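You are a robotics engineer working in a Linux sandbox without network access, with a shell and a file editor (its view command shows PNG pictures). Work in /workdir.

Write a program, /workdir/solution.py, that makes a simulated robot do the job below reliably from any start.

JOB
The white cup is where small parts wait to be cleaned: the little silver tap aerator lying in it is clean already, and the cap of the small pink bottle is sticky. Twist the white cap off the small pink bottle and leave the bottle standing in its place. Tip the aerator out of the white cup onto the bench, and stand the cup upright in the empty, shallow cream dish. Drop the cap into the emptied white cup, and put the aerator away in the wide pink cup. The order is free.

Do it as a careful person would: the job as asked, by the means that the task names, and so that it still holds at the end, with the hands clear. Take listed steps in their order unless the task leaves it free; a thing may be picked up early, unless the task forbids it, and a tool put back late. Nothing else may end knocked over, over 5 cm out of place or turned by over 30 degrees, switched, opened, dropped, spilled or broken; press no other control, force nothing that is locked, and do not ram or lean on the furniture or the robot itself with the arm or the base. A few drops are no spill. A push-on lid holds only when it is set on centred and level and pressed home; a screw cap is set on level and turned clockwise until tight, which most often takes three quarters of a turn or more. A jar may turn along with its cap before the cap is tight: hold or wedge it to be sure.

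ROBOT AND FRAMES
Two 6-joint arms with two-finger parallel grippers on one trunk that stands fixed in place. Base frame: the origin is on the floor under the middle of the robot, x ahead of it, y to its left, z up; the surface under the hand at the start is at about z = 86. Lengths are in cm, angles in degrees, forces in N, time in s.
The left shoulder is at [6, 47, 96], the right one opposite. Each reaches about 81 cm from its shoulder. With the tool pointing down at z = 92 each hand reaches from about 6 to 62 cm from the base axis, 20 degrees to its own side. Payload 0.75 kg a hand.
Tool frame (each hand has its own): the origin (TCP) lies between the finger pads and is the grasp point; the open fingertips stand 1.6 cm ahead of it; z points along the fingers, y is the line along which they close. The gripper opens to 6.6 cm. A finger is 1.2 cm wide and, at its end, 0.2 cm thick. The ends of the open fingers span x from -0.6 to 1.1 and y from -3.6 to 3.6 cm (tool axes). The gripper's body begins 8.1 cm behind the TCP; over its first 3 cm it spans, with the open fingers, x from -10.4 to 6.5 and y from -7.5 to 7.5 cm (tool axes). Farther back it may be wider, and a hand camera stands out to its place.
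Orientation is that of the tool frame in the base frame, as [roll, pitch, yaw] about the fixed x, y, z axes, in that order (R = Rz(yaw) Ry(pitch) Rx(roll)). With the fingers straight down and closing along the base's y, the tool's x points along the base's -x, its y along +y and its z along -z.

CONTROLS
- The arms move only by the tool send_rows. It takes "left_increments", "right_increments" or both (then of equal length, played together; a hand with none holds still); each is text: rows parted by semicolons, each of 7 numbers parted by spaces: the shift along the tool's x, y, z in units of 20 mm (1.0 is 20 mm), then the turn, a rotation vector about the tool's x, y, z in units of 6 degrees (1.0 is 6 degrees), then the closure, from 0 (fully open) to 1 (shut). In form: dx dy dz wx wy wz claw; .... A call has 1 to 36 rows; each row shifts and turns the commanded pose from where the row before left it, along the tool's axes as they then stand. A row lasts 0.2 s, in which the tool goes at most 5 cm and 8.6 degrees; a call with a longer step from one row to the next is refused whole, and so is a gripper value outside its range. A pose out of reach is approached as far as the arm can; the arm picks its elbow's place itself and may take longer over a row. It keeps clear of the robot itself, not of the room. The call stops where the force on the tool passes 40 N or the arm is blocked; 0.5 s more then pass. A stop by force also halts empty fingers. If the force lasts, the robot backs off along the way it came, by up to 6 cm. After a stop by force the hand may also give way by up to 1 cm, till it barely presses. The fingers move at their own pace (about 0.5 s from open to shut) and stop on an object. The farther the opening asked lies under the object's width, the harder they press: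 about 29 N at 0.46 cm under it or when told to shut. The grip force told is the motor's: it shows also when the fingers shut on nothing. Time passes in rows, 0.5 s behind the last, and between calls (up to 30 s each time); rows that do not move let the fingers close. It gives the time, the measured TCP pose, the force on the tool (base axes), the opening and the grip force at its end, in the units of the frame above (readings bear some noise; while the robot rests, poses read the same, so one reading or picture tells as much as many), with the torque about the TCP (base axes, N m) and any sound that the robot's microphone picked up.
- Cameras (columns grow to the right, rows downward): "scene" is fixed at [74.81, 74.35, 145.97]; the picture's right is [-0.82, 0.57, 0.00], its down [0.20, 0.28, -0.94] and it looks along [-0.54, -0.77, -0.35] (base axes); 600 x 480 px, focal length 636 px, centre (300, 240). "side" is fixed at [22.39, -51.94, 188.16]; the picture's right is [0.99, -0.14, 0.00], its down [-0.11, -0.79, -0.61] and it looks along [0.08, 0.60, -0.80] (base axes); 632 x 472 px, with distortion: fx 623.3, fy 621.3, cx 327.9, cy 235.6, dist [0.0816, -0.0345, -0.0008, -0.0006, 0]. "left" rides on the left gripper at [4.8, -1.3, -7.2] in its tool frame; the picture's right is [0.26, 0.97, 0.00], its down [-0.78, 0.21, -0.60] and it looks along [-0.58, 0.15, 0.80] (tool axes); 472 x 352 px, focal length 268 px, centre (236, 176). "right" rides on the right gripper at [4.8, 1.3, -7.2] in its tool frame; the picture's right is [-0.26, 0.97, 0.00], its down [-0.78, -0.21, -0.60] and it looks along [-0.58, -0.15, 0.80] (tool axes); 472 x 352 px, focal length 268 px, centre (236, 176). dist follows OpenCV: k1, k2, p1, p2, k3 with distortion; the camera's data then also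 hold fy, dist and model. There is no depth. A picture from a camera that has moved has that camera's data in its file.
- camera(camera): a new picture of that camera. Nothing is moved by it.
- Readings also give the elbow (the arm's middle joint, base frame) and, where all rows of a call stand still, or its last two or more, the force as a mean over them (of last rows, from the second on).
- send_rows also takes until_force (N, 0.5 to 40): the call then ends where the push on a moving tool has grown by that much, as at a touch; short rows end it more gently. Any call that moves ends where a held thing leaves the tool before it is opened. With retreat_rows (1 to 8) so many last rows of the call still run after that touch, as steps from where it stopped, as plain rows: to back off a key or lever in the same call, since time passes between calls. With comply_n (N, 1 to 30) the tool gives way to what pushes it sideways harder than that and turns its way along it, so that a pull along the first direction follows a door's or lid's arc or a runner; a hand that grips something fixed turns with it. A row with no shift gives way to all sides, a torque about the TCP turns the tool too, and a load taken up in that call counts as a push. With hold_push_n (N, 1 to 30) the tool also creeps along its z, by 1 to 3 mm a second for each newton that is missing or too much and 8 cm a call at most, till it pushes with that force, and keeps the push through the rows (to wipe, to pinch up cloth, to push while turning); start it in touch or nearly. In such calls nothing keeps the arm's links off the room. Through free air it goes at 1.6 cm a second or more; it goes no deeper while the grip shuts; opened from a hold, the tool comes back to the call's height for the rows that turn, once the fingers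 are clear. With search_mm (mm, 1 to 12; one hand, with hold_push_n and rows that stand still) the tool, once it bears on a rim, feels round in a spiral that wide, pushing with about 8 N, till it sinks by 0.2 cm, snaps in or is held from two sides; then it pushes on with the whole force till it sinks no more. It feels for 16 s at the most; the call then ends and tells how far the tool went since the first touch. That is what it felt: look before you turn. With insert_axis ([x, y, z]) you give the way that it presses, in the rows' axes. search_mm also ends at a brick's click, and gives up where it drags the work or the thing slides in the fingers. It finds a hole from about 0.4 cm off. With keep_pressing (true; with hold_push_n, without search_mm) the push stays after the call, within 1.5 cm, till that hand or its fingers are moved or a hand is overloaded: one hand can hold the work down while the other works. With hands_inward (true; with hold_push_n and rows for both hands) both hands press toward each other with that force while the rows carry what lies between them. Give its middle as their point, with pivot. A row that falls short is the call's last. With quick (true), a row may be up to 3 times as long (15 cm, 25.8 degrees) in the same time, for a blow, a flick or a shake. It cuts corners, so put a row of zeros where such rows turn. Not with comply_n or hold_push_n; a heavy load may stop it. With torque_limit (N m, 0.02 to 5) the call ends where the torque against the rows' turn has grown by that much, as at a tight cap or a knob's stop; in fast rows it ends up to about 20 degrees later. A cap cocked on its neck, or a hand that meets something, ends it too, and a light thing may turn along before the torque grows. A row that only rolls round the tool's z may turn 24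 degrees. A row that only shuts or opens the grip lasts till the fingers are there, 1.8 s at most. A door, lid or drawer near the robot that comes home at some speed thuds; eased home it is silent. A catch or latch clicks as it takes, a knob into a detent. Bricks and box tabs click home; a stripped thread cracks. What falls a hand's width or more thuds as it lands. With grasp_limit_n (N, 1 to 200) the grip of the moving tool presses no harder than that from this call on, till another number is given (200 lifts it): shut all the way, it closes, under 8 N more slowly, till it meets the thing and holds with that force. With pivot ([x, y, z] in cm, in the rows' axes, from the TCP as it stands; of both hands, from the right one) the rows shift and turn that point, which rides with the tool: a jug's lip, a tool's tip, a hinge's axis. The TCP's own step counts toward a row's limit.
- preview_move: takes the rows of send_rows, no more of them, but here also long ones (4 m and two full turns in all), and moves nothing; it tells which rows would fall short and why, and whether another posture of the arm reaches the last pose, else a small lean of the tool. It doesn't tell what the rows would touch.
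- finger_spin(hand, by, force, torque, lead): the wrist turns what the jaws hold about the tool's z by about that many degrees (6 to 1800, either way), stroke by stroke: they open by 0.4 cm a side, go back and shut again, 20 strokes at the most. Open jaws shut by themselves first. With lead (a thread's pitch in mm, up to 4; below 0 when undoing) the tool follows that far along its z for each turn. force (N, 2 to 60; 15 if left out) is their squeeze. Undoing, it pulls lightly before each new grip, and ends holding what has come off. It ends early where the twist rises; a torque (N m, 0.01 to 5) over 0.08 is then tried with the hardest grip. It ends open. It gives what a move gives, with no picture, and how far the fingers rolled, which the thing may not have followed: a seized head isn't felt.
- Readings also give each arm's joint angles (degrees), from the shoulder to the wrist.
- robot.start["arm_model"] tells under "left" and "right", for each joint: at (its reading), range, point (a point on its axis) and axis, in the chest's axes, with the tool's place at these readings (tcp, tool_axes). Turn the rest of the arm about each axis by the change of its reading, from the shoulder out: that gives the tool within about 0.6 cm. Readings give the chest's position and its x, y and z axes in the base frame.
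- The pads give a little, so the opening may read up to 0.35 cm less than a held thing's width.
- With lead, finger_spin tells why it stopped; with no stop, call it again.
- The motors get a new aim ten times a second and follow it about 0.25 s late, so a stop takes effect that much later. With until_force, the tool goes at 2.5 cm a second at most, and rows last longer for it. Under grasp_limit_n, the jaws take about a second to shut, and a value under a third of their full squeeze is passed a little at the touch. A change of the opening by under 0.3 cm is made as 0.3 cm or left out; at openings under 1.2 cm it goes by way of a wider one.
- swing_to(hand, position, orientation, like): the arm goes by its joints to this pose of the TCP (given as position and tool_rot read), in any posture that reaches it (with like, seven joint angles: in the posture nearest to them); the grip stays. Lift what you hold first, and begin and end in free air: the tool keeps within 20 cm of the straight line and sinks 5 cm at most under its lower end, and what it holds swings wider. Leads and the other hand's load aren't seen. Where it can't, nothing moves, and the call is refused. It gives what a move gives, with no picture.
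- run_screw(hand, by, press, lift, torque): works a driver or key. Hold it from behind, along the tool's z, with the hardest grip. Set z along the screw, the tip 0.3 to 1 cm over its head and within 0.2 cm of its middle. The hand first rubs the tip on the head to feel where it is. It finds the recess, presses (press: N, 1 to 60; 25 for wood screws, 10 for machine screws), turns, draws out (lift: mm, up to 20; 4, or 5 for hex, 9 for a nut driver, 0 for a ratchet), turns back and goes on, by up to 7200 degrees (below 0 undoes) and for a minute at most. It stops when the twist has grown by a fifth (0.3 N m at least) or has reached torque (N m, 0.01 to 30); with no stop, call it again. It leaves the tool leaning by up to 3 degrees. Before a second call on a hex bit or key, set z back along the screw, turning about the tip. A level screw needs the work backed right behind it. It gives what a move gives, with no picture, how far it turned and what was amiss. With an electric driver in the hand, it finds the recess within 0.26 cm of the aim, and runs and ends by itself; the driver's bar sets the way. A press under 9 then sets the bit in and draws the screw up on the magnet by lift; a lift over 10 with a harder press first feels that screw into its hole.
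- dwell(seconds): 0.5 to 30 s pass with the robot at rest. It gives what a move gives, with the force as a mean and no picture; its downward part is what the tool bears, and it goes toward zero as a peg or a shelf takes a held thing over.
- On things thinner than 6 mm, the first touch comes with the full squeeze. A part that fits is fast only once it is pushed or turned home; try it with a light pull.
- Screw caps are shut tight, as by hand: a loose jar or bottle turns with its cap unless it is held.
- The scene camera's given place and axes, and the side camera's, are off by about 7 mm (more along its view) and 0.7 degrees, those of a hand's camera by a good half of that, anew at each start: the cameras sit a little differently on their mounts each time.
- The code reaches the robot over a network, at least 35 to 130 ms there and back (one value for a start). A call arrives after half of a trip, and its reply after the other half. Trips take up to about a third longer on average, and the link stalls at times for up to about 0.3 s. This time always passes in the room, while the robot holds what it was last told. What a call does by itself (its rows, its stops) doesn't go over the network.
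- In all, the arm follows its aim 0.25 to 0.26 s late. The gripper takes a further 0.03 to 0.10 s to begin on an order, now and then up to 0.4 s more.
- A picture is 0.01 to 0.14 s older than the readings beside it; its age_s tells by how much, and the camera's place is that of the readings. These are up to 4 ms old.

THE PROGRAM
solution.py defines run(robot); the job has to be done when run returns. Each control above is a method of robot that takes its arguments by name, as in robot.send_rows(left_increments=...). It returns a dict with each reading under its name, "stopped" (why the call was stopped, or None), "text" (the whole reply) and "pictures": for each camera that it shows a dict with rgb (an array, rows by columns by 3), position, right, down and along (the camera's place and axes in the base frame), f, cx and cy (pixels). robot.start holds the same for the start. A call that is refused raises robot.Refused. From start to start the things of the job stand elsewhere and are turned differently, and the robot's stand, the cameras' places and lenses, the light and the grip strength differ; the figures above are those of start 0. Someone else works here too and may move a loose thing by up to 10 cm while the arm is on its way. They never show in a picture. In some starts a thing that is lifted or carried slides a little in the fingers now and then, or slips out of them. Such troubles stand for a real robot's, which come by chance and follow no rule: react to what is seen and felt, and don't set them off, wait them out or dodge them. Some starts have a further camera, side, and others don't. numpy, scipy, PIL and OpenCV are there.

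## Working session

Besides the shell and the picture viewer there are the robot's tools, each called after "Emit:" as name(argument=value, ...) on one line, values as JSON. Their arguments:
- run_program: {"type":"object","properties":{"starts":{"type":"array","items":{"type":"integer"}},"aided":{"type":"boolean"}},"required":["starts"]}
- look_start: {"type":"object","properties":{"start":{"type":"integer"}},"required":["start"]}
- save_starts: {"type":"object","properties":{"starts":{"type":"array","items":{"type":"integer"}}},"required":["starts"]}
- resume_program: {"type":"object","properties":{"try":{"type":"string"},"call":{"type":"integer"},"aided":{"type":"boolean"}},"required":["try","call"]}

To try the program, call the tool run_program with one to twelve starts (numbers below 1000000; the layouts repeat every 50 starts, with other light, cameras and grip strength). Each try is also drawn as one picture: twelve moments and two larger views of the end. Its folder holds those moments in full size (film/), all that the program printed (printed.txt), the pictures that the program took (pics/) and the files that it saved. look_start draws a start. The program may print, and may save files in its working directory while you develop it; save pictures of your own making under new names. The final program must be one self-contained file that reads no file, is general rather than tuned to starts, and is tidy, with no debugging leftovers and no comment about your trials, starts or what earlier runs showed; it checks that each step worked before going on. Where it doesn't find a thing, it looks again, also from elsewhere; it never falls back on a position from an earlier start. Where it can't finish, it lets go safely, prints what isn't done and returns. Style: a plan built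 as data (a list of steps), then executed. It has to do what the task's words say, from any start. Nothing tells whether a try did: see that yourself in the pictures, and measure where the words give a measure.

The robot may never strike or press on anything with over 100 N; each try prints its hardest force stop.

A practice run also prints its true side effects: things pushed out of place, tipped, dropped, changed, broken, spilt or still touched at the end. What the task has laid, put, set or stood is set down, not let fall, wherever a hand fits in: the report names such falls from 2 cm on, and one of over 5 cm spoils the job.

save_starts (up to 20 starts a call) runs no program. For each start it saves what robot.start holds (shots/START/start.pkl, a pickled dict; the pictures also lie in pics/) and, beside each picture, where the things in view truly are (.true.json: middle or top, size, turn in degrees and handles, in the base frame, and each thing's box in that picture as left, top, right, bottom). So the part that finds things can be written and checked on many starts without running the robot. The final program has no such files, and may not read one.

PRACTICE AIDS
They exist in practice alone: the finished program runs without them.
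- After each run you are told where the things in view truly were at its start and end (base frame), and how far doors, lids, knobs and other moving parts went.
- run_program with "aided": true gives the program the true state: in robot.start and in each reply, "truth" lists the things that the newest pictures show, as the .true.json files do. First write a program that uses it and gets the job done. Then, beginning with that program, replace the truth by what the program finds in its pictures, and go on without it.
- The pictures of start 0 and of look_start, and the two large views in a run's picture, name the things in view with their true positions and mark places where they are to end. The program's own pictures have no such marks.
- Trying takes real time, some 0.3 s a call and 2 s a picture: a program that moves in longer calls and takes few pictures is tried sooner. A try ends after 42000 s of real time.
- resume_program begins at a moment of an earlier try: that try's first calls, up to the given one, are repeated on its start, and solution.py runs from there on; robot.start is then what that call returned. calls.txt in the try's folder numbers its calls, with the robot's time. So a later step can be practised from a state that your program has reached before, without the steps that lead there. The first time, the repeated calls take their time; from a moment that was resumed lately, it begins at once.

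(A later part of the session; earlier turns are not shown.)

```bash
cd /workdir/dev; cat build.sh; wc -l src/*
```

```text
#!/bin/bash
# build.sh [experiment.py]: dev build with logging wrapper; build.sh final: the clean program
cd /workdir/dev
cat src/*.py > sol.py
if [ "$1" = final ]; then cp sol.py ../solution.py; else cat sol.py $@ wrap.py > ../solution.py; fi
python3 -m py_compile ../solution.py && rm -rf ../__pycache__
  150 src/a_head.py
  312 src/b_arm.py
   82 src/c_view.py
  149 src/d_calib.py
  344 src/e_things.py
  165 src/f_bench.py
   68 src/g_eyes.py
  176 src/h_scout.py
  467 src/i_job.py
 1913 total
```

```bash
cd /workdir/dev; sed -n 1,520p src/i_job.py
```

```text
# ----------------------------------------------------------------------------- the work

PAD = np.array([0.3, 0.0, 0.3])        # where the fingers take the cup, in the tool frame
TIP = np.array([0.4, 0.0, 1.6])        # the middle between the fingertips
LEANS = (0, 15, -15, 30, -30, 42)      # of a hand that works from above, about the line it closes along
PITCH = 0.3                            # by which a cap rises in a turn
LIFT = 4.2                             # by which the loose cap is drawn off the bottle
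TRIES, ROUNDS = 4, 3                   # at one step, and through the whole plan
SLACK = 0.55                           # by which the fingers open inside a cup

# Where a small round thing may roll to when it leaves a cup's lip along x.
RUN_OUT = np.concatenate([np.linspace(0.25, 1, 4)[:, None] * far * spin(2, side * angle)[:, 0]
                          for angle, far in ((8, 14), (28, 13), (52, 10), (90, 7)) for side in (1, -1)])


def from_above(heading, lean):
    return facing(heading, 90 - lean)


def backed_off(pose, back, up):
    """The pose drawn back along its heading and raised."""
    return Pose(pose.p + spin(2, bearing(pose.R[:, 2])) @ [-back, 0, up], pose.R)


class Job:
    def __init__(self, robot):
        self.robot = Link(robot)
        self.left, self.right = self.arms = [Arm(self.robot, name) for name in ("left", "right")]
        self.emptied = False
        self.lost = []                     # what has slipped out of a hand and is yet to be looked for

    def survey(self):
        self.scout = Scout(self.robot, self.arms)
        self.bench, self.things = self.scout.bench, self.scout.things

    # --- what the steps have in common

    def prepare(self, arm, options, what, focus=None, radius=0, **how):
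        """A hand's best move and the way there.  The other hand, if free, goes to watch or makes room."""
        helper = self.bench.other(arm)
        free = helper.gap == OPEN
        move, way = self.bench.plan(arm, options, what, partner=helper.home if free else None, **how)
        coming = np.concatenate([move.path[::2], move.path[-1:], way[::2]])
        if free and (focus is None or not self.scout.watch(helper, focus, radius, coming)):
            self.bench.park(helper)
        return move, way

    def set_out(self, arm, options, what, **how):
        """Take a hand to the start of its best move."""
        move, way = self.prepare(arm, options, what, **how)
        arm.travel(way)
        return move

    def approach(self, arm, kind, options, what, **how):
        """Set out for a move at a thing, looking for changes on the way and on arrival.  Returns the move's poses."""
        confirmed = False
        for _ in range(TRIES):
            planned = self.things[kind]
            top = kind.middle(planned) + kind.height / 2 * UP
            move, way = self.prepare(arm, options(planned), what, top, 0.8 * kind.radius, **how)
            offset = arm.forward(way).p - top
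            far = (norm(offset[:, :2]) > 13 + kind.radius) | (offset[:, 2] > 8)
            pause = max(np.flatnonzero(np.minimum.accumulate(far) & (arm.ease(way) > 0)), default=0)
            if pause:
                arm.travel(way[:pause + 1])
            if self.scout.notices_change(kind):
                continue
            arm.travel(way[pause:])
            arm.settle()
            if confirmed:                  # already, and from here the hand may hide it
                self.scout.notices_change(kind)
            else:
                self.scout.find(kind)
            confirmed = kind.lies_alike(self.things[kind], planned)
            if confirmed and np.abs(arm.aim - move.path[0]).max() < 1:
                return Pose(move.poses.p + kind.middle(self.things[kind]) - kind.middle(planned), move.poses.R)
        raise Trouble(f"the {kind.name} keeps moving")

    def grasp(self, arm, kind, force):
        """Shut the fingers on a thing, and check by their opening that it is between them."""
        width = arm.set_gap(0, grasp_limit_n=force)
        if not kind.least_width < width < 2 * kind.radius + 0.15:
            raise Trouble(f"the {arm.name} hand missed the {kind.name}")

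    def take(self, arm, kind, force):
        self.grasp(arm, kind, force)
        arm.held, arm.grip = kind, joined(reverse(arm.pose), self.things.pop(kind))

    def let_go(self, arm, gap):
        self.things[arm.held] = joined(arm.pose, arm.grip)
        arm.held = None
        arm.set_gap(gap)

    # --- the white cup

    def take_cup(self):
        arm = self.right

        def options(cup):
            for heading, (dip, height, cost) in itertools.product(HEADINGS, [(22, 4.3, 0), (28, 4.2, 0.7), (35, 4, 2)]):
                grip = holding(height * UP, facing(heading, dip), PAD)
                yield line([joined(cup, backed_off(grip, 5.5, 1.2)), joined(cup, grip)]), is_upright(cup), cost

        arm.trace(self.approach(arm, WHITE_CUP, options, "take the white cup", near=[WHITE_CUP]))
        arm.settle()
        self.take(arm, WHITE_CUP, 14)
        arm.straight(raised(arm.target, 2))

    def tipping(self, dip, sense):
        """Poses, heading along x, that roll the held cup over with its lip low above the origin."""
        grip = self.right.grip
        rolls = np.linspace(0, 165, 56)
        R = facing(0, np.interp(rolls, [0, 60], [np.degrees(np.arcsin(-grip.R[2, 2])), dip]), sense * rolls)
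        tilt = np.degrees(np.arccos(np.clip((R @ grip.R)[:, 2, 2], -1, 1)))
        rims = [circle(radius, height) for radius, height in zip(WHITE_CUP.radii, WHITE_CUP.heights)]
        cup = carried(grip, np.concatenate(rims)) @ inverse(R)
        balls = hand_balls(self.right.width)
        hand = (balls[:, :3] @ inverse(R))[..., 2] - balls[:, 3]
        height = np.maximum(0.4 - cup[..., 2].min(1), 0.45 - hand.min(1)) + 1.5 * ramp(tilt, 95, 70)
        sliding = np.argmin(np.abs(tilt - 108))
        lip = cup[sliding, cup[sliding, :, 2].argmin()]
        return Pose(height[:, None] * UP - lip * [1, 1, 0], R), sliding, height[sliding] + lip[2]

    def tip_out(self):
        arm = self.right
        if arm.held is not WHITE_CUP:
            self.take_cup()
        spots = lattice(np.arange(24, 56, 2.5), np.arange(-44, 20, 2.5), [BENCH])
        free = self.bench.free_around(spots)
        inland = spots[:, 0] - self.bench.edge
        worth = np.minimum(free, 8) / 2 + np.minimum(inland, 14) / 4 - norm(spots - arm.pose.p) / 40
        best = [k for k in np.argsort(-worth) if free[k] > 3.5][:30]
        rolls = [self.tipping(dip, sense) for dip in (31, 36) for sense in (1, -1)]

        def options():
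            for k, heading, (poses, sliding, drop) in itertools.product(best, HEADINGS[::2], rolls):
                poses = joined(Pose(spots[k], spin(2, heading)), poses)
                run_out = spots[k] + RUN_OUT @ spin(2, bearing((poses.R[sliding] @ arm.grip.R)[:, 2])).T
                brink = max(self.bench.edge + 5 - run_out[:, 0].min(), 0)
                yield poses, True, 3 * drop + brink - worth[k] - np.minimum(self.bench.free_around(run_out), 4).mean()

        move = self.set_out(arm, options(), "tip the white cup")
        slow = np.argmax((move.poses.R @ arm.grip.R)[:, 2, 2] < np.cos(np.radians(95)))
        arm.run(move.path[:slow], 4)
        arm.settle()
        arm.rest(1.5)
        arm.run(move.path[slow:], 1)
        arm.rest(1.5)
        cup = joined(arm.target, arm.grip)
        out = unit(cup.R[:, 2] * [1, 1, 0])
        self.things[AERATOR] = Pose((cup.p + 10 * out) * [1, 1, 0] + BENCH * UP, np.eye(3))
        away = 3.5 * UP - 2 * out
        arm.straight(Pose(arm.target.p + away, arm.target.R), 1.5)
        arm.trace(Pose(move.poses.p[::-1] + away, move.poses.R[::-1]), 8)

    def is_tipped_out(self):
        if not self.emptied and AERATOR in self.things:
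            self.scout.watch(self.left, self.things[AERATOR].p, 7)
            self.scout.find(AERATOR, 16)
            self.emptied = True
        return self.emptied

    def stand_cup(self):
        arm = self.right
        if arm.held is not WHITE_CUP:
            self.take_cup()

        def options(dish):
            for heading in HEADINGS:
                place = joined(Pose(dish.p + FLOOR * UP, spin(2, heading)), reverse(arm.grip))
                yield line([raised(place, 3.5), place]), True, 0

        arm.trace(self.approach(arm, DISH, options, "stand the white cup in the dish", near=[DISH]), 2.5)
        arm.settle()
        arm.straight(raised(arm.target, -0.35), 1)
        self.let_go(arm, OPEN)
        self.things[WHITE_CUP] = Pose(self.things[WHITE_CUP].p * [1, 1, 0] + (BENCH + FLOOR) * UP, np.eye(3))
        arm.straight(backed_off(arm.target, 5, 2))

    def stands_in_dish(self):
        if WHITE_CUP not in self.things:
            return False
        cup = self.scout.find(WHITE_CUP)
        return is_upright(cup) and DISH.covers(self.scout.find(DISH), cup.p + circle(WHITE_CUP.radii[0], 0)).all()

    # --- small things

    def pinches(self, kind, pose):
        """Ways to come down on a small thing, which lies on a face or on its side."""
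        middle, axis = kind.middle(pose), pose.R[:, 2]
        flat = abs(axis[2]) > 0.7
        height = kind.height / 2 if flat else kind.radius
        for heading, lean in itertools.product(HEADINGS if flat else bearing(axis) + np.arange(4) * 90, LEANS):
            R = from_above(heading, lean)
            depth = (height - 0.4 - 0.5 * np.sin(np.radians(abs(lean)))) / -R[2, 2]
            grip = holding(middle, R, TIP - [0, 0, depth])
            yield line([moved(grip, [0, 0, -5]), grip]), False, abs(lean) / 20 + (not flat) * abs(R[:, 0] @ axis)

    def pick_up(self, arm, kind):
        gap = 2 * kind.radius + 1.8
        poses = self.approach(arm, kind, lambda pose: self.pinches(kind, pose), f"pick up the {kind.name}",
                              near=[kind], gap=gap)
        arm.set_gap(gap)
        arm.trace(pick(poses, slice(-1)))
        arm.settle()
        arm.trace(pick(poses, slice(-1, None)), 2)
        self.take(arm, kind, 15)
        arm.straight(raised(arm.target, 3))

    def dips(self, arm, kind, cup, pose):
        """Ways to reach into a cup with a small thing, each as deep as the fingers fit."""
        finger = hand_balls((arm.width if arm.held else 2 * kind.radius) + SLACK)[:2 * len(FINGER), :3]
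        points = np.concatenate([finger, carried(arm.grip, kind.surface()) if arm.held else [TIP + 0.3 * UP]])
        rim, depths = pose.p + cup.height * UP, np.arange(-3.5, cup.height, 0.2)
        for lean in LEANS:
            R = from_above(0, lean)
            inside = (points - TIP + depths[:, None, None] * UP) @ R.T + cup.height * UP
            depth = depths[np.argmax(cup.distance(inside).min(1) < 0.3) - 1]
            for heading in HEADINGS:
                R = from_above(heading, lean)
                yield (line([holding(rim, R, TIP - [0, 0, d]) for d in (-3.5, depth)]), False,
                       abs(lean) / 20 + depth * R[2, 2] / 2)

    def put_in(self, arm, cup):
        kind = arm.held
        poses = self.approach(arm, cup, lambda pose: self.dips(arm, kind, cup, pose), f"reach into the {cup.name}",
                              near=[cup])
        arm.trace(poses, 3)
        arm.settle()
        width = arm.width
        self.let_go(arm, width + SLACK)
        arm.rest(1)
        arm.set_gap(width - 0.1)
        arm.trace(pick(poses, slice(None, None, -1)))
        arm.set_gap(OPEN)

    def lies_in(self, kind, cup):
        if any(arm.held is kind for arm in self.arms):
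            return False
        self.things.setdefault(kind, self.scout.find(cup))
        if not self.scout.sees_inside(cup):
            return False
        del self.things[kind]
        return True

    def set_down(self, arm):
        """Set what a hand holds on the bench: a small thing within both hands' reach, the cup within its own."""
        kind = arm.held
        load = joined(arm.target, arm.grip)
        middle = kind.middle(load)
        height = kind.height / 2 if abs(load.R[2, 2]) > 0.7 else kind.radius
        spots = lattice(np.arange(22, 46, 1.5), np.arange(-30, 30.1, 1.5), [BENCH])
        free = self.bench.free_around(spots) - kind.radius
        far = np.max([norm(spots - hand.shoulder) for hand in self.arms if kind.small or hand is arm], 0)
        worth = np.minimum(free, 5) + 5 * np.minimum(free - 1, 0) - np.maximum(far - (54 if kind.small else 40), 0) / 3

        def options():
            for k, heading in itertools.product(np.argsort(-worth)[:12], HEADINGS):
                turn = spin(2, heading)
                place = Pose(spots[k] + (height + 0.05) * UP + turn @ (arm.target.p - middle), turn @ arm.target.R)
                yield line([raised(place, 4), place]), not kind.small, -worth[k]

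        move = self.set_out(arm, options(), f"set down the {kind.name}")
        arm.run(move.path[:-1], 4)
        arm.settle()
        arm.run(move.path[-1:], 2)
        self.let_go(arm, min(arm.width + 1, OPEN))
        self.withdraw(arm)

    def bring(self, kind, cup):
        """Get a small thing into a cup, by way of the bench if the other hand does that better."""
        def best(arm, options, **how):
            return self.bench.rank(arm, options, partner=self.bench.other(arm).home, **how)[:1]

        def depth(arm):
            moves = best(arm, self.dips(arm, kind, cup, self.things[cup]), near=[cup])
            return max((-carried(move.poses, TIP[None])[-1, 0, 2] for move in moves), default=-np.inf)

        arm = next((arm for arm in self.arms if arm.held is kind), None)
        better = max(self.arms, key=lambda one: depth(one) + 0.7 * (one is arm))
        if arm is None:
            self.things.setdefault(kind, self.things[BOTTLE])          # a cap may fall as it comes off
            can = best(better, self.pinches(kind, self.scout.find(kind, 16)), near=[kind], gap=4.2)
            arm = better if can else self.bench.other(better)
            self.pick_up(arm, kind)
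        if arm is not better:
            self.set_down(arm)
            self.pick_up(better, kind)
        self.put_in(better, cup)

    # --- the bottle

    def hold_bottle(self):
        def options(bottle):
            for heading, (dip, cost) in itertools.product(range(-90, 41, 5), [(12, 0), (16, 1.5)]):
                grip = holding(bottle.p + 4.8 * UP, facing(heading, dip), [0.35, 0, 0.7])
                yield line([backed_off(grip, 3.5, 1.5), grip]), True, cost + abs(heading + 35) / 40

        self.left.trace(self.approach(self.left, BOTTLE, options, "hold the bottle", near=[BOTTLE], plenty=1.4))
        self.left.settle()
        self.grasp(self.left, BOTTLE, 28)
        self.left.straight(raised(self.left.target, -0.45), 2)
        self.left.relax()

    def strokes(self, bottle):
        """Ways to come down on the cap and turn it anticlockwise."""
        for sweep, lean, heading in itertools.product((90, 70, 50, 35), (0, 10, -10, 20, -20, 30, -30), HEADINGS):
            turned = np.arange(0, sweep + 1, 5)
            grip = bottle.p + (7.9 + PITCH * turned[:, None] / 360) * UP
            turn = holding(grip, from_above(heading + turned, lean), TIP - [0, 0, 0.5])
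            yield chained(line([raised(pick(turn, 0), 3.5), pick(turn, 0)]), turn), False, abs(lean) / 25 - sweep / 60

    def comes_loose(self):
        """Pull on the cap, a little at a time; tells whether it follows while the bottle's hand stays put."""
        arm = self.right
        start, heights = arm.target, np.array([hand.pose.p[2] for hand in self.arms])
        for pull in (1.2, 2.5, LIFT):
            arm.straight(raised(start, pull), 2)
            arm.rest()
            if arm.width < CAP.least_width:
                raise Trouble("the fingers have slipped off the cap")
            bottle, cap = [hand.pose.p[2] for hand in self.arms] - heights
            if bottle > 0.15 or cap < pull / 2 - 0.05:
                return False
        return True

    def bottle_hangs(self):
        """Whether the bottle is seen to have come up with its cap."""
        bottle = self.things[BOTTLE]
        views = self.scout.shots(bottle.p)
        return (fit(views, BOTTLE, [raised(bottle, LIFT)], 0.6)[1] > 0.3
                and self.scout.locate(BOTTLE, views, around(bottle.p, 2))[1] < 0.5)

    def uncap(self):
        arm = self.right
        self.bench.park(arm)
        self.hold_bottle()
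        expected = raised(self.things[BOTTLE], BOTTLE.height - CAP.height)
        move = self.set_out(arm, self.strokes(self.things[BOTTLE]), "turn the cap",
                            near=[BOTTLE], gap=3.2, least=0.5, plenty=0.8)
        arm.settle()
        cap, match = fit(self.scout.shots(expected.p), CAP, [expected], 0.75)
        if match < 0.15:
            raise Trouble("the cap is not where the bottle was taken")
        poses = Pose(move.poses.p + cap.p - expected.p, move.poses.R)
        lowest = poses.p[:, 2].argmin()
        down, stroke = pick(poses, slice(lowest + 1)), pick(poses, slice(lowest, None))
        sweep = norm(rotvec(stroke.R[0].T @ stroke.R[-1]))
        arm.set_gap(3.4)
        arm.trace(down)
        for turned in np.arange(0, 1100, sweep):
            stroke = raised(stroke, PITCH * sweep / 360 * (0 < turned < 400))
            arm.trace(pick(stroke, slice(1)))
            arm.settle()
            self.grasp(arm, CAP, 28)
            arm.trace(stroke, 5)
            grip = joined(reverse(arm.pose), raised(cap, PITCH * min(turned + sweep, 400) / 360))
            if turned + sweep > 160 and self.comes_loose():
                break
            arm.straight(pick(stroke, -1), 2)
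            arm.set_gap(3.2)
            arm.trace(pick(stroke, slice(None, None, -1)), 8)
        else:
            raise Trouble("the cap does not come off")
        arm.held, arm.grip = CAP, grip
        self.left.straight(raised(self.left.target, 0.3), 2)
        self.left.set_gap(OPEN)
        self.withdraw(self.left)
        if self.bottle_hangs():
            arm.held = None
            arm.straight(pick(stroke, -1), 2)
            raise Trouble("the bottle came along with its cap")

    def is_uncapped(self):
        """Whether the bottle stands with its pink neck showing."""
        neck = self.scout.find(BOTTLE).p + np.concatenate([circle(0.5, z, 8) for z in (7.2, 7.6)])
        pink, seen = np.sum([look_up(view, "pink", neck) for view in self.scout.views], (0, 2))
        return pink > 0.4 * seen

    # --- working through the plan

    def withdraw(self, arm):
        """Draw an empty hand back from where it has worked, and open it."""
        start = arm.target
        options = [(line([start, raised(moved(start, [0, 0, -back]), up)]), arm.is_flipped(arm.aim), -back / 10)
                   for back, up in ((5, 0), (5, 1.5), (3, 3), (2, 0), (0, 4))]
        for move in self.bench.rank(arm, options, least=-9)[:1]:
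            arm.run(move.path, 4)
        arm.set_gap(OPEN)

    def recover(self):
        """Get the empty hands out of the way, and find what they have lost."""
        for arm in self.arms[::-1]:
            if arm.held and arm.set_gap(0) < arm.held.least_width:
                load = joined(arm.pose, arm.grip)
                below = arm.held.middle(load) * [1, 1, 0] + BENCH * UP
                self.things[arm.held] = arm.held.resting(below, np.eye(3) if is_upright(load) else load.R)
                self.lost.append(arm.held)
                arm.held = None
            if not arm.held and np.abs(arm.aim - arm.home).max() > 1:
                if arm.gap < OPEN:
                    arm.set_gap(min(arm.width + SLACK, OPEN))
                self.withdraw(arm)
        self.bench.park(*(arm for arm in self.arms if not arm.held))
        while self.lost:
            self.scout.find(self.lost.pop(), 16)

    def manage(self, action, *arguments):
        """An action's result, or None after a trouble, from which the hands have then recovered."""
        try:
            return action(self, *arguments)
        except Trouble:
            for _ in range(TRIES):
                with contextlib.suppress(Trouble):
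                    self.recover()
                    break
        return None

    def attempt(self, step):
        for _ in range(TRIES):
            self.manage(step.action, *step.things)
            if self.manage(step.check, *step.things):
                return True
        self.let_go_of_all()
        return False

    def let_go_of_all(self):
        for arm in TRIES * self.arms:
            if arm.held:
                self.manage(Job.set_down, arm)

    def work(self, plan):
        """Take the steps in turn, and again those that don't hold in the end.  Returns the ones left undone."""
        undone = list(plan)
        for _ in range(ROUNDS):
            for step in list(undone):
                if all(other.name not in step.needs for other in undone) and self.attempt(step):
                    undone.remove(step)
            self.let_go_of_all()
            undone = [step for step in plan if step in undone or not self.manage(step.check, *step.things)]
            if not undone:
                break
        self.manage(Job.recover)
        return undone


Step = namedtuple("Step", "name task action check things needs")

PLAN = [
    Step("empty", "tip the aerator out of the white cup", Job.tip_out, Job.is_tipped_out, (), ()),
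    Step("stand", "stand the white cup in the dish", Job.stand_cup, Job.stands_in_dish, (), ("empty",)),
    Step("store", "put the aerator in the pink cup", Job.bring, Job.lies_in, (AERATOR, PINK_CUP), ("empty",)),
    Step("uncap", "twist the cap off the bottle", Job.uncap, Job.is_uncapped, (), ()),
    Step("soak", "drop the cap into the white cup", Job.bring, Job.lies_in, (CAP, WHITE_CUP), ("stand", "uncap")),
]


def run(robot):
    job = Job(robot)
    try:
        job.survey()
        undone = job.work(PLAN)
    except Trouble as trouble:
        print(f"Stopped: {trouble}.")
        undone = PLAN
    for step in undone:
        print(f"Not done: {step.task}.")
```

```bash
cd /workdir/dev; cat t48.py; ./build.sh; (timeout 560 python3 t48.py m 1 0 1 2 3 > /tmp/m1.txt 2>&1 &) ; timeout 560 python3 t48.py m 1 4 5 6 7 > /tmp/m2.txt 2>&1; sleep 5; cat /tmp/m1.txt /tmp/m2.txt | cut -c1-250
```

```text
# whole plan with the stand-in: one thing moved (mode m), or random troubles (mode f)
from fake import *
import traceback
import sol; sol.fit=lambda v,k,p,r:(p[0],1)
mode,seed=sys.argv[1],int(sys.argv[2])
KS=[WHITE_CUP,PINK_CUP,BOTTLE,DISH]
for s in map(int,sys.argv[3:]):
  for ki,K in enumerate(KS if mode=='m' else KS[:1]):
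    rng=np.random.default_rng([seed,s,ki])
    job,fr=make(s); L,R=job.arms; t=time.time(); out=[]; B=job.bench
    if mode=='m':
        for _ in range(300):
            p=Pose(job.things[K].p+spin(2,rng.uniform(0,360))[:,0]*rng.uniform(4,10),job.things[K].R)
            pts=carried(p,K.surface())*[1,1,0]+[0,0,86.6]
            d=np.min([B.to_clutter(pts),pts[:,0]-B.edge]+[B.to_thing(k,pts) for k in KS if k is not K],0).min()
            inside=DISH.covers(job.things[DISH],p.p) if K is not DISH else any(DISH.covers(p,job.things[k].p) for k in KS[:3])
            if d>1.5 and not inside: break
        else: continue
        out.append('%s %s>%s'%(K.name,job.things[K].p[:2].round(),p.p[:2].round())); job.things[K]=p
    state={'off':False,CAP:False,AERATOR:False}
    W={WHITE_CUP:5.5,BOTTLE:2.9,AERATOR:2.4,CAP:2.2}
    def grasp(arm,kind,force):
        blocked[arm.name]=W[kind]; arm.set_gap(0)
        if mode=='f' and rng.random()<.1: blocked[arm.name]=0; arm.set_gap(0); raise Trouble('missed')
    blocked={'left':0,'right':0}; fr.blocked=lambda a:blocked[a.name] if a.gap==0 else 0
    job.grasp=grasp
    def loose():
        R.straight(raised(R.target,LIFT)); state['off']=True
        if mode=='f' and rng.random()<.3: raise Trouble('slipped')
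        return True
    job.comes_loose=loose; job.bottle_hangs=lambda:False
    S=job.scout; S.views=[]
    def find(kind,*a):
        p=job.things[kind]
        if mode=='f' and rng.random()<.08: raise Trouble('unseen')
        if kind.small:
            spot=kind.middle(p)*[1,1,0]+[0,0,86]
            while B.free_around(spot[None],skip=[kind])[0]<2: spot=spot+[*rng.normal(0,2,2),0]
            job.things[kind]=p=kind.resting(spot,np.eye(3))
        return p
    S.find=find
    put=job.put_in
    def put_in(arm,cup): k=arm.held; put(arm,cup); state[k]=True
    job.put_in=put_in
    S.sees_inside=lambda cup:state[CAP if cup is WHITE_CUP else AERATOR]
    send=FakeRobot.send_rows
    def send_rows(**k):
        r=send(fr,**k)
        if mode=='f':
            if rng.random()<.015: r=dict(r,stopped='force')
            for a in job.arms:
                if a.held and rng.random()<.02: blocked[a.name]=0
        return r
    fr.send_rows=send_rows
    def init(e,*a): Exception.__init__(e,*a); out.append(a[0].replace('the ','').replace('hand has no room to','NR'))
    Trouble.__init__=init
    plan=[st._replace(check=(lambda j:state['off']) if st.name=='uncap' else st.check) for st in PLAN]
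    try: undone=[st.name for st in job.work(plan)]
    except Exception: undone=traceback.format_exc()[-600:]
    print(s,'UNDONE %s'%undone if undone else 'ok',[a.held.name for a in job.arms if a.held] or '','; '.join(dict.fromkeys(out))[:230],'| n',len(out),'t',round(time.time()-t),flush=True)
0 ok  white cup [ 26. -11.]>[ 29. -17.] | n 1 t 25
0 UNDONE ['uncap', 'soak']  pink cup [33. 11.]>[31.  6.]; left NR hold bottle | n 13 t 19
0 UNDONE ['uncap', 'soak']  bottle [35.  0.]>[42.  7.]; left NR hold bottle | n 13 t 20
0 ok  dish [ 51. -11.]>[ 44. -12.] | n 1 t 25
1 ok  white cup [ 39. -34.]>[ 35. -27.] | n 1 t 27
1 UNDONE ['uncap', 'soak']  pink cup [36.  8.]>[29.  3.]; left NR hold bottle | n 13 t 24
1 ok  bottle [35. -5.]>[32. -9.] | n 1 t 27
1 ok  dish [ 51. -16.]>[ 46. -18.] | n 1 t 26
2 ok  white cup [36. -8.]>[30. -5.] | n 1 t 22
2 ok  pink cup [34. 17.]>[38. 15.] | n 1 t 22
2 ok  bottle [35.  0.]>[39. -2.] | n 1 t 28
2 ok  dish [ 54. -13.]>[ 47. -14.] | n 1 t 25
3 ok  white cup [ 29. -29.]>[ 34. -28.] | n 1 t 27
3 ok  pink cup [43. 15.]>[45. 25.] | n 1 t 23
3 ok  bottle [40. -5.]>[38.  3.] | n 1 t 19
3 ok  dish [ 52. -15.]>[ 48. -19.] | n 1 t 24
4 ok  white cup [ 36. -10.]>[ 42. -13.] | n 1 t 23
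4 ok  pink cup [44. 13.]>[48.  6.] | n 1 t 22
4 UNDONE ['uncap', 'soak']  bottle [40.  0.]>[39.  6.]; right NR turn cap | n 13 t 48
4 ok  dish [ 61. -10.]>[ 55. -11.] | n 1 t 23
5 ok  white cup [ 29. -18.]>[ 33. -22.] | n 1 t 27
5 ok  pink cup [36. 15.]>[31. 15.] | n 1 t 29
5 ok  bottle [35.  0.]>[36.  5.] | n 1 t 21
5 ok  dish [ 54. -11.]>[ 48. -13.] | n 1 t 23
6 ok  white cup [ 42. -22.]>[ 48. -15.] | n 1 t 24
6 ok  pink cup [40. 16.]>[32. 13.] | n 1 t 28
6 ok  bottle [ 40. -10.]>[ 43. -16.] | n 1 t 27
6 ok  dish [ 60. -20.]>[ 55. -21.] | n 1 t 31
7 ok  white cup [ 46. -14.]>[ 43. -19.] | n 1 t 23
7 ok  pink cup [40. 25.]>[43. 20.] | n 1 t 29
7 ok  bottle [40. -5.]>[38. -9.] | n 1 t 23
```

```bash
cd /workdir/dev; cat src/a_head.py src/b_arm.py
```

```text
"""Uncap the pink bottle, empty the white cup, and put cap, cup and aerator where they belong.

The robot first photographs the bench with both hands.  The bench's veining ties the pictures
together, which calibrates the arms and shows where things stand and where there is room.  Then
the steps of PLAN are worked through; each looks before it acts and is checked afterwards.

Units are cm, degrees, N and s; places are in the base frame.
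"""
import contextlib
import copy
import itertools
from collections import Counter, namedtuple

import cv2
import numpy as np
from scipy import ndimage, sparse
from scipy.optimize import least_squares
from scipy.spatial import cKDTree
from scipy.spatial.transform import Rotation

BENCH = 86.0
UP = np.array([0.0, 0.0, 1.0])
OPEN = 6.6
FLOOR = 0.4          # the thickness of the cups' and the dish's floors


class Trouble(Exception):
    """Something did not go as intended; the step may be tried again."""


class Refusal(Trouble):
    """The robot refused a call, and nothing has moved."""


# ----------------------------------------------------------------------------- geometry

Pose = namedtuple("Pose", "p R")


def rot(vector):
    """Rotation matrices from rotation vectors."""
    vector = np.array(vector, float)
    flat = Rotation.from_rotvec(vector.reshape(-1, 3), degrees=True).as_matrix()
    return flat.reshape(vector.shape + (3,))


def rotvec(matrix):
    flat = Rotation.from_matrix(np.reshape(matrix, (-1, 3, 3))).as_rotvec(degrees=True)
    return flat.reshape(np.shape(matrix)[:-1])


def spin(axis, angle):
    """Rotation matrices about the x, y or z axis (0, 1, 2)."""
    c, s = np.cos(np.radians(angle)), np.sin(np.radians(angle))
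    i, j = (axis + 1) % 3, (axis + 2) % 3
    R = np.zeros(np.shape(angle) + (3, 3))
    R[..., axis, axis], R[..., i, i], R[..., j, j], R[..., i, j], R[..., j, i] = 1, c, c, -s, s
    return R


def inverse(R):
    return np.swapaxes(R, -1, -2)


def norm(v):
    return np.linalg.norm(v, axis=-1)


def unit(v):
    return v / (norm(v)[..., None] + 1e-12)


def bearing(v):
    return np.degrees(np.arctan2(v[..., 1], v[..., 0]))


def wrapped(angle):
    return (angle + 180) % 360 - 180


def facing(heading, dip, roll=0):
    """Tool axes: fingers along a heading and dipping below the level, camera underneath."""
    return spin(2, heading) @ spin(1, 90 + np.asarray(dip)) @ spin(2, roll)


def is_upright(pose):
    return abs(pose.R[2, 2]) > 0.7


def raised(pose, height):
    return Pose(pose.p + UP * height, pose.R)


def moved(pose, offset):
    """The pose shifted along its own axes."""
    return Pose(pose.p + pose.R @ np.array(offset, float), pose.R)


def holding(point, R, part):
    """The tool pose with the given axes that has a part of the tool at a point."""
    return Pose(point - R @ np.array(part, float), R)


def carried(pose, points):
    """Points given in the pose's axes, in the base frame; poses may be stacked."""
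    return pose.p[..., None, :] + points @ inverse(pose.R)


def joined(a, b):
    """The pose b, given in the axes of a, in the base frame."""
    return Pose(a.p + (a.R @ b.p[..., None])[..., 0], a.R @ b.R)


def reverse(pose):
    return Pose(-pose.p @ pose.R, pose.R.T)


def pick(poses, index):
    return Pose(poses.p[index], poses.R[index])


def chained(*parts):
    return Pose(*map(np.concatenate, zip(*parts)))


def line(poses, step=1.0, turn=3.0):
    """Closely spaced poses along the straight legs between the given ones."""
    places, axes = [poses[0].p[None]], [poses[0].R[None]]
    for a, b in zip(poses, poses[1:]):
        w = rotvec(a.R.T @ b.R)
        count = int(max(norm(b.p - a.p) / step, norm(w) / turn)) + 1
        t = np.linspace(0, 1, count + 1)[1:, None]
        places.append(a.p + t * (b.p - a.p))
        axes.append(a.R @ rot(t * w))
    return Pose(np.concatenate(places), np.concatenate(axes))


def lattice(*axes):
    """Every combination of the given values, one to a row."""
    return np.stack(np.meshgrid(*axes, indexing="ij"), -1).reshape(-1, len(axes)).astype(float)


def sample(image, uv):
    """Bilinear look-up at pixel coordinates of any shape."""
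    flat = uv.reshape(-1, 2).astype(np.float32) - 0.5
    padded = np.pad(flat, ((0, -len(flat) % 1024), (0, 0))).reshape(-1, 1024, 2)
    values = cv2.remap(image, padded, None, cv2.INTER_LINEAR, borderMode=cv2.BORDER_REPLICATE)
    return values.reshape((-1,) + image.shape[2:])[:len(flat)].reshape(uv.shape[:-1] + image.shape[2:])


# ----------------------------------------------------------------------------- the arms

JOINTS = [0, 1, 3, 4, 5, 6]                                   # of the seven that are read
FRICTION = np.array([0.09, 0.50, 0.33, 0.17, 0.20, 0.12])     # degrees that a joint trails by
FRICTION_PER_NM = np.array([0, 0.09, 0, 0, 0, 0])
SAG_PER_NM = np.array([0, 0.16, 0.12, 0.2, 0.2, 0])
STRAIGHT = 10.0      # a wrist bent less than this is hard to steer
JUMP = 14.0          # the most that a joint may turn from one point of a path to the next
STRETCHED = 42.0     # with an elbow bent less than this, the joints' friction reads as a large force

# Balls (x, y, z, radius) in the tool frame; a finger's y counts from half the gap.
FINGER = np.concatenate([np.linspace([*a, 0.1], [*b, 0.1], 7)
                         for edge in [((0, 0.1, 1.5), (-1.4, 0.3, -2.5), (-3.0, 0.6, -7)),
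                                      ((0.8, 0.1, 1.5), (1.8, 0.3, -2.5), (2.9, 0.6, -7)),
                                      ((0, 0.3, 1.5), (-1.2, 2.1, -2.5), (-2.6, 3.6, -7)),
                                      ((0.8, 0.3, 1.5), (1.6, 2.1, -2.5), (2.5, 3.6, -7))]
                         for a, b in zip(edge, edge[1:])])
HAND = np.concatenate([lattice([-1.5, 0, 1.5], np.linspace(-6.4, 6.4, 9), [-8.5], [1.2]),     # rail
                       lattice([3.5, 5.3], [-1.4, 1.4], [-8], [1.2]),                         # camera
                       lattice([-4.4, -6.4, -8.4], [-1.2, 1.2], [-12.4], [1.2]),              # spare camera
                       lattice([-8.6, -10.2], [-1.2, 1.2], [-11], [1.2]),
                       lattice([0], [0], [-12.5, -15, -17.5, -20], [3.4])])                   # wrist


def hand_balls(gap):
    finger = FINGER + [0, gap / 2, 0, 0]
    return np.concatenate([finger, finger * [1, -1, 1, 1], HAND])


class Link:
    """The robot, keeping its latest readings."""

    def __init__(self, robot):
        self.robot, self.start, self.reading = robot, robot.start, robot.start

    def __getattr__(self, control):
        def call(**arguments):
            try:
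                reply = getattr(self.robot, control)(**arguments)
            except self.robot.Refused as refusal:
                raise Refusal(f"{control} was refused: {refusal}") from None
            if "left_position" in reply:
                self.reading = reply
            return reply
        return call


class Arm:
    """Kinematics and motion of one arm.  Poses are true ones: calibration is applied inside."""

    def __init__(self, robot, name):
        self.robot, self.name = robot, name
        model = robot.start["arm_model"][name]
        chest = np.array(robot.start["chest position"], float)
        point, at = np.array(model["point"])[JOINTS] + chest, np.array(model["at"])[JOINTS]
        upper, fore = point[2] - point[1], point[4] - point[2]
        self.shoulder = point[1]
        self.lengths = norm(np.array([upper, fore, np.array(model["tcp"]) + chest - point[4]]))
        self.sense = np.sign(model["axis"][0][2])
        self.rise = bearing(np.array([upper, fore])[:, ::2]) + [at[1], at[1] + at[2]]
        self.limits = np.array(model["range"])[JOINTS].T
        self.error = np.zeros(9)          # six joint offsets and the shift of the arm's foot
        self.mount = None                 # the camera's pose in the tool frame
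        self.home = self.q
        self.gap = OPEN                   # the opening that is asked for
        self.held = None                  # what the fingers hold
        self.grip = None                  # its pose in the tool frame
        self.restart()

    # --- kinematics

    def chain(self, q):
        """Nominal elbow, wrist and tool pose at joint angles q (may be stacked)."""
        waist = spin(2, self.sense * q[..., 0])
        upper = waist @ spin(1, q[..., 1] - self.rise[0])
        fore = waist @ spin(1, q[..., 1] + q[..., 2] - self.rise[1])
        R = (fore @ spin(0, self.sense * q[..., 3]) @ spin(1, q[..., 4] + 90)
             @ spin(2, self.sense * q[..., 5]))
        elbow = self.shoulder + self.lengths[0] * upper[..., 0]
        wrist = elbow + self.lengths[1] * fore[..., 0]
        return elbow, wrist, Pose(wrist + self.lengths[2] * R[..., 2], R)

    def forward(self, q, error=None):
        """The true tool pose at the joint readings q."""
        error = self.error if error is None else error
        pose = self.chain(q + error[:6])[2]
        return Pose(pose.p + error[6:], pose.R)

    def solve(self, pose, flipped):
        """Joint readings that give the true poses, with the wrist bent up (flipped) or down."""
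        upper, fore, hand = self.lengths
        d = pose.p - self.error[6:] - hand * pose.R[..., 2] - self.shoulder
        far = np.clip(norm(d), 1, upper + fore)
        flat = np.hypot(d[..., 0], d[..., 1])
        e1 = np.arctan2(d[..., 2], flat) + np.arccos(
            np.clip((upper ** 2 + far ** 2 - fore ** 2) / (2 * upper * far), -1, 1))
        e2 = np.degrees(np.arctan2(d[..., 2] - upper * np.sin(e1), flat - upper * np.cos(e1)))
        M = inverse(spin(2, bearing(d)) @ spin(1, -e2)) @ pose.R @ spin(1, -90)
        s = -1 if flipped else 1
        q1 = self.rise[0] - np.degrees(e1)
        q = [self.sense * bearing(d), q1, self.rise[1] - e2 - q1,
             self.sense * np.degrees(np.arctan2(s * M[..., 1, 0], -s * M[..., 2, 0])),
             s * np.degrees(np.arccos(np.clip(M[..., 0, 0], -1, 1))),
             self.sense * np.degrees(np.arctan2(s * M[..., 0, 1], s * M[..., 0, 2]))]
        return np.stack(q, -1) - self.error[:6]

    def is_flipped(self, q):
        return q[4] + self.error[4] < 0

    def bend(self, q):
        return q[..., 2] + self.rise[0] - self.rise[1]

    def ease(self, q):
        """Degrees by which a posture keeps off limits, a stretched or folded arm and a straight wrist."""
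        bend = self.bend(q)
        inside = np.minimum(q - self.limits[0], self.limits[1] - q).min(-1)
        return np.min([inside - 3, 0.7 * (bend - 16), 148 - bend, np.abs(q[..., 4]) - STRAIGHT], 0)

    def follow(self, poses, flipped):
        """The joint path through closely spaced poses, or None if the arm can't take it."""
        path = self.solve(poses, flipped)
        smooth = len(path) < 2 or np.abs(np.diff(path, axis=0)).max() < JUMP
        return path if smooth and self.ease(path).min() > 0 else None

    def body(self, q, gap):
        """The arm and its load as balls: their true centres in each posture, and their radii."""
        elbow, wrist, tool = self.chain(q + self.error[:6])
        load = carried(self.grip, self.held.surface()) if self.held else np.zeros((0, 3))
        balls = np.concatenate([np.pad(load, ((0, 0), (0, 1))), hand_balls(gap)])
        t = np.linspace(0.1, 1, 10)[:, None]
        links = [a[..., None, :] * (1 - t) + b[..., None, :] * t
                 for a, b in ((wrist, elbow), (elbow, self.shoulder))]
        centres = np.concatenate([carried(tool, balls[:, :3])] + links, -2) + self.error[6:]
        return centres, np.concatenate([balls[:, 3], np.full(20, 3.4)])

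    def weight(self, q):
        """Rough torque of gravity about each joint."""
        elbow, wrist, tool = self.chain(q)
        across = spin(2, self.sense * q[..., 0])[..., 1]
        along = unit(wrist - elbow)
        bend_axis = (tool.R @ spin(2, -self.sense * q[..., 5]))[..., 1]
        weights = [(0.5 * (self.shoulder + elbow), 0.078), (0.6 * elbow + 0.4 * wrist, 0.098),
                   (wrist + 8 * tool.R[..., 2], 0.078)]

        def about(point, axis, first):
            return sum((np.cross(c - point, -w * UP) * axis).sum(-1) for c, w in weights[first:])

        none = np.zeros(q.shape[:-1])
        return np.stack([none, about(self.shoulder, across, 0), about(elbow, across, 1),
                         about(wrist, self.sense * along, 2), about(wrist, bend_axis, 2), none], -1)

    def friction(self, q):
        return FRICTION + FRICTION_PER_NM * np.abs(self.weight(q))

    # --- readings

    @property
    def reading(self):
        return self.robot.reading

    @property
    def q(self):
        return np.array(self.reading[self.name + "_joint angles"], float)[JOINTS]

    @property
    def read_pose(self):
        angles = self.reading[self.name + "_tool_rot"]
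        return Pose(np.array(self.reading[self.name + "_position"], float),
                    Rotation.from_euler("xyz", angles, degrees=True).as_matrix())

    @property
    def rounding(self):
        """What the position reading knows beyond the coarser joint readings."""
        return self.read_pose.p - self.chain(self.q)[2].p

    @property
    def pose(self):
        pose = self.forward(self.q)
        return Pose(pose.p + self.rounding, pose.R)

    @property
    def target(self):
        return self.forward(self.aim)

    @property
    def width(self):
        return self.reading[self.name + "_finger_gap"]

    # --- motion

    def restart(self):
        """Take up the command from the readings, as after a stop."""
        self.command = self.read_pose
        self.aim = self.q
        self.way = np.zeros(6)
        self.trim = np.zeros(6)

    def rest(self, seconds=0.5):
        self.robot.dwell(seconds=seconds)

    def row(self, start, end):
        numbers = [*(start.R.T @ (end.p - start.p) / 2), *(rotvec(start.R.T @ end.R) / 6),
                   1 - self.gap / OPEN]
        return " ".join("%.4f" % n for n in numbers)

    def commands(self, path):
        """Poses to command for a joint path, leading each joint by its friction and sag."""
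        ways = []
        for step in np.diff(np.vstack([self.aim, path]), axis=0):
            self.way = np.clip(self.way + step / 0.12, -1, 1)
            ways.append(self.way)
        self.aim = path[-1]
        lead = np.array(ways) * self.friction(path) - SAG_PER_NM * self.weight(path)
        return self.chain(path + lead + self.trim)[2]

    def check(self, reply):
        if reply["stopped"]:
            self.restart()
            raise Trouble(f"the {self.name} arm was stopped: {reply['stopped']}")

    def send(self, rows, **options):
        self.check(self.robot.send_rows(**{self.name + "_increments": "; ".join(rows)}, **options))

    def play(self, path, speed):
        """Send the rows for a joint path at the given tool speed."""
        path = np.vstack([self.aim, path])
        tool = self.chain(path)[2]
        turn = norm(rotvec(inverse(tool.R[:-1]) @ tool.R[1:]))
        effort = np.max([norm(np.diff(tool.p, axis=0)) / (0.2 * speed), turn / min(6, speed),
                         np.abs(np.diff(path, axis=0)).max(1) / 7], 0)
        clock = np.concatenate([[0], np.cumsum(effort + 1e-6)])
        ticks = np.linspace(0, clock[-1], int(clock[-1]) + 2)[1:]
        poses = self.commands(np.stack([np.interp(ticks, clock, q) for q in path.T], -1))
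        poses = line([self.command] + [Pose(*pose) for pose in zip(*poses)], 4.5, 8.2)
        poses = [Pose(*pose) for pose in zip(*poses)]
        rows = [self.row(a, b) for a, b in zip(poses, poses[1:])]
        for part in np.array_split(rows, (len(rows) + 35) // 36):
            self.send(part)
        self.command = poses[-1]

    def swing(self, q):
        """Go to a nearby posture by the joints alone, which also passes a straight wrist."""
        before = self.aim
        pose = pick(self.commands(q[None]), 0)
        try:
            reply = self.robot.swing_to(
                hand=self.name, position=pose.p.tolist(), like=np.insert(q, 2, 0).tolist(),
                orientation=Rotation.from_matrix(pose.R).as_euler("xyz", degrees=True).tolist())
        except Refusal:
            self.aim = before
            raise
        self.command = pose
        self.check(reply)

    def run(self, path, speed=12.0):
        """Run through a joint path to its end."""
        straight = np.flatnonzero(np.abs(path[:, 4]) < STRAIGHT)
        if len(straight) and straight[-1] + 1 < len(path):
            if straight[0]:
                self.play(path[:straight[0]], speed)
            path = path[straight[-1] + 1:]
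            self.swing(path[0])
        self.play(path, speed)
        if norm(self.target.p - self.pose.p) > 2.5:
            self.restart()
            raise Trouble(f"the {self.name} arm did not get where it was sent")
        if self.held and self.width < self.held.least_width:
            raise Trouble(f"the {self.name} hand has lost the {self.held.name}")

    def travel(self, path):
        """Cross free air.  The closing swing sets the command outright, for rows only add to it and drift."""
        if not self.held and self.gap < OPEN:
            raise Trouble(f"the {self.name} hand has not let go")
        self.run(path, 10 if self.held else 18)
        self.trim *= 0.5
        with contextlib.suppress(Refusal):
            self.swing(path[-1])

    def trace(self, poses, speed=4.0):
        """Move through closely spaced poses."""
        self.run(self.solve(poses, self.is_flipped(self.aim)), speed)

    def straight(self, goal, speed=4.0):
        self.trace(line([self.target, goal]), speed)

    def settle(self, within=0.15):
        """Work off what is left between the tool and its aim."""
        goal = self.aim
        for _ in range(6):
            if norm(self.forward(goal).p - self.pose.p) < within:
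                break
            miss = np.clip(goal - self.q, -1, 1) * (np.abs(goal - self.q) > 0.1)
            turning = miss * self.way < 0                  # such a joint is led timidly, lest it overshoot
            change = np.where(turning, -0.15 * np.sign(miss) * self.friction(goal), 0.7 * miss)
            self.trim = np.clip(self.trim + change, -1.5, 1.5)
            self.way = np.where(miss, np.sign(miss), self.way)
            self.run(goal[None])
            self.rest()
        self.relax()

    def relax(self):
        """Stop leading the joints, which would else creep on."""
        self.way = np.zeros(6)
        self.run(self.aim[None])

    def set_gap(self, gap, **options):
        """Open or shut the fingers where the hand is; returns the opening that they came to."""
        self.gap = gap
        self.send([self.row(self.command, self.command)], **options)
        return self.width
```

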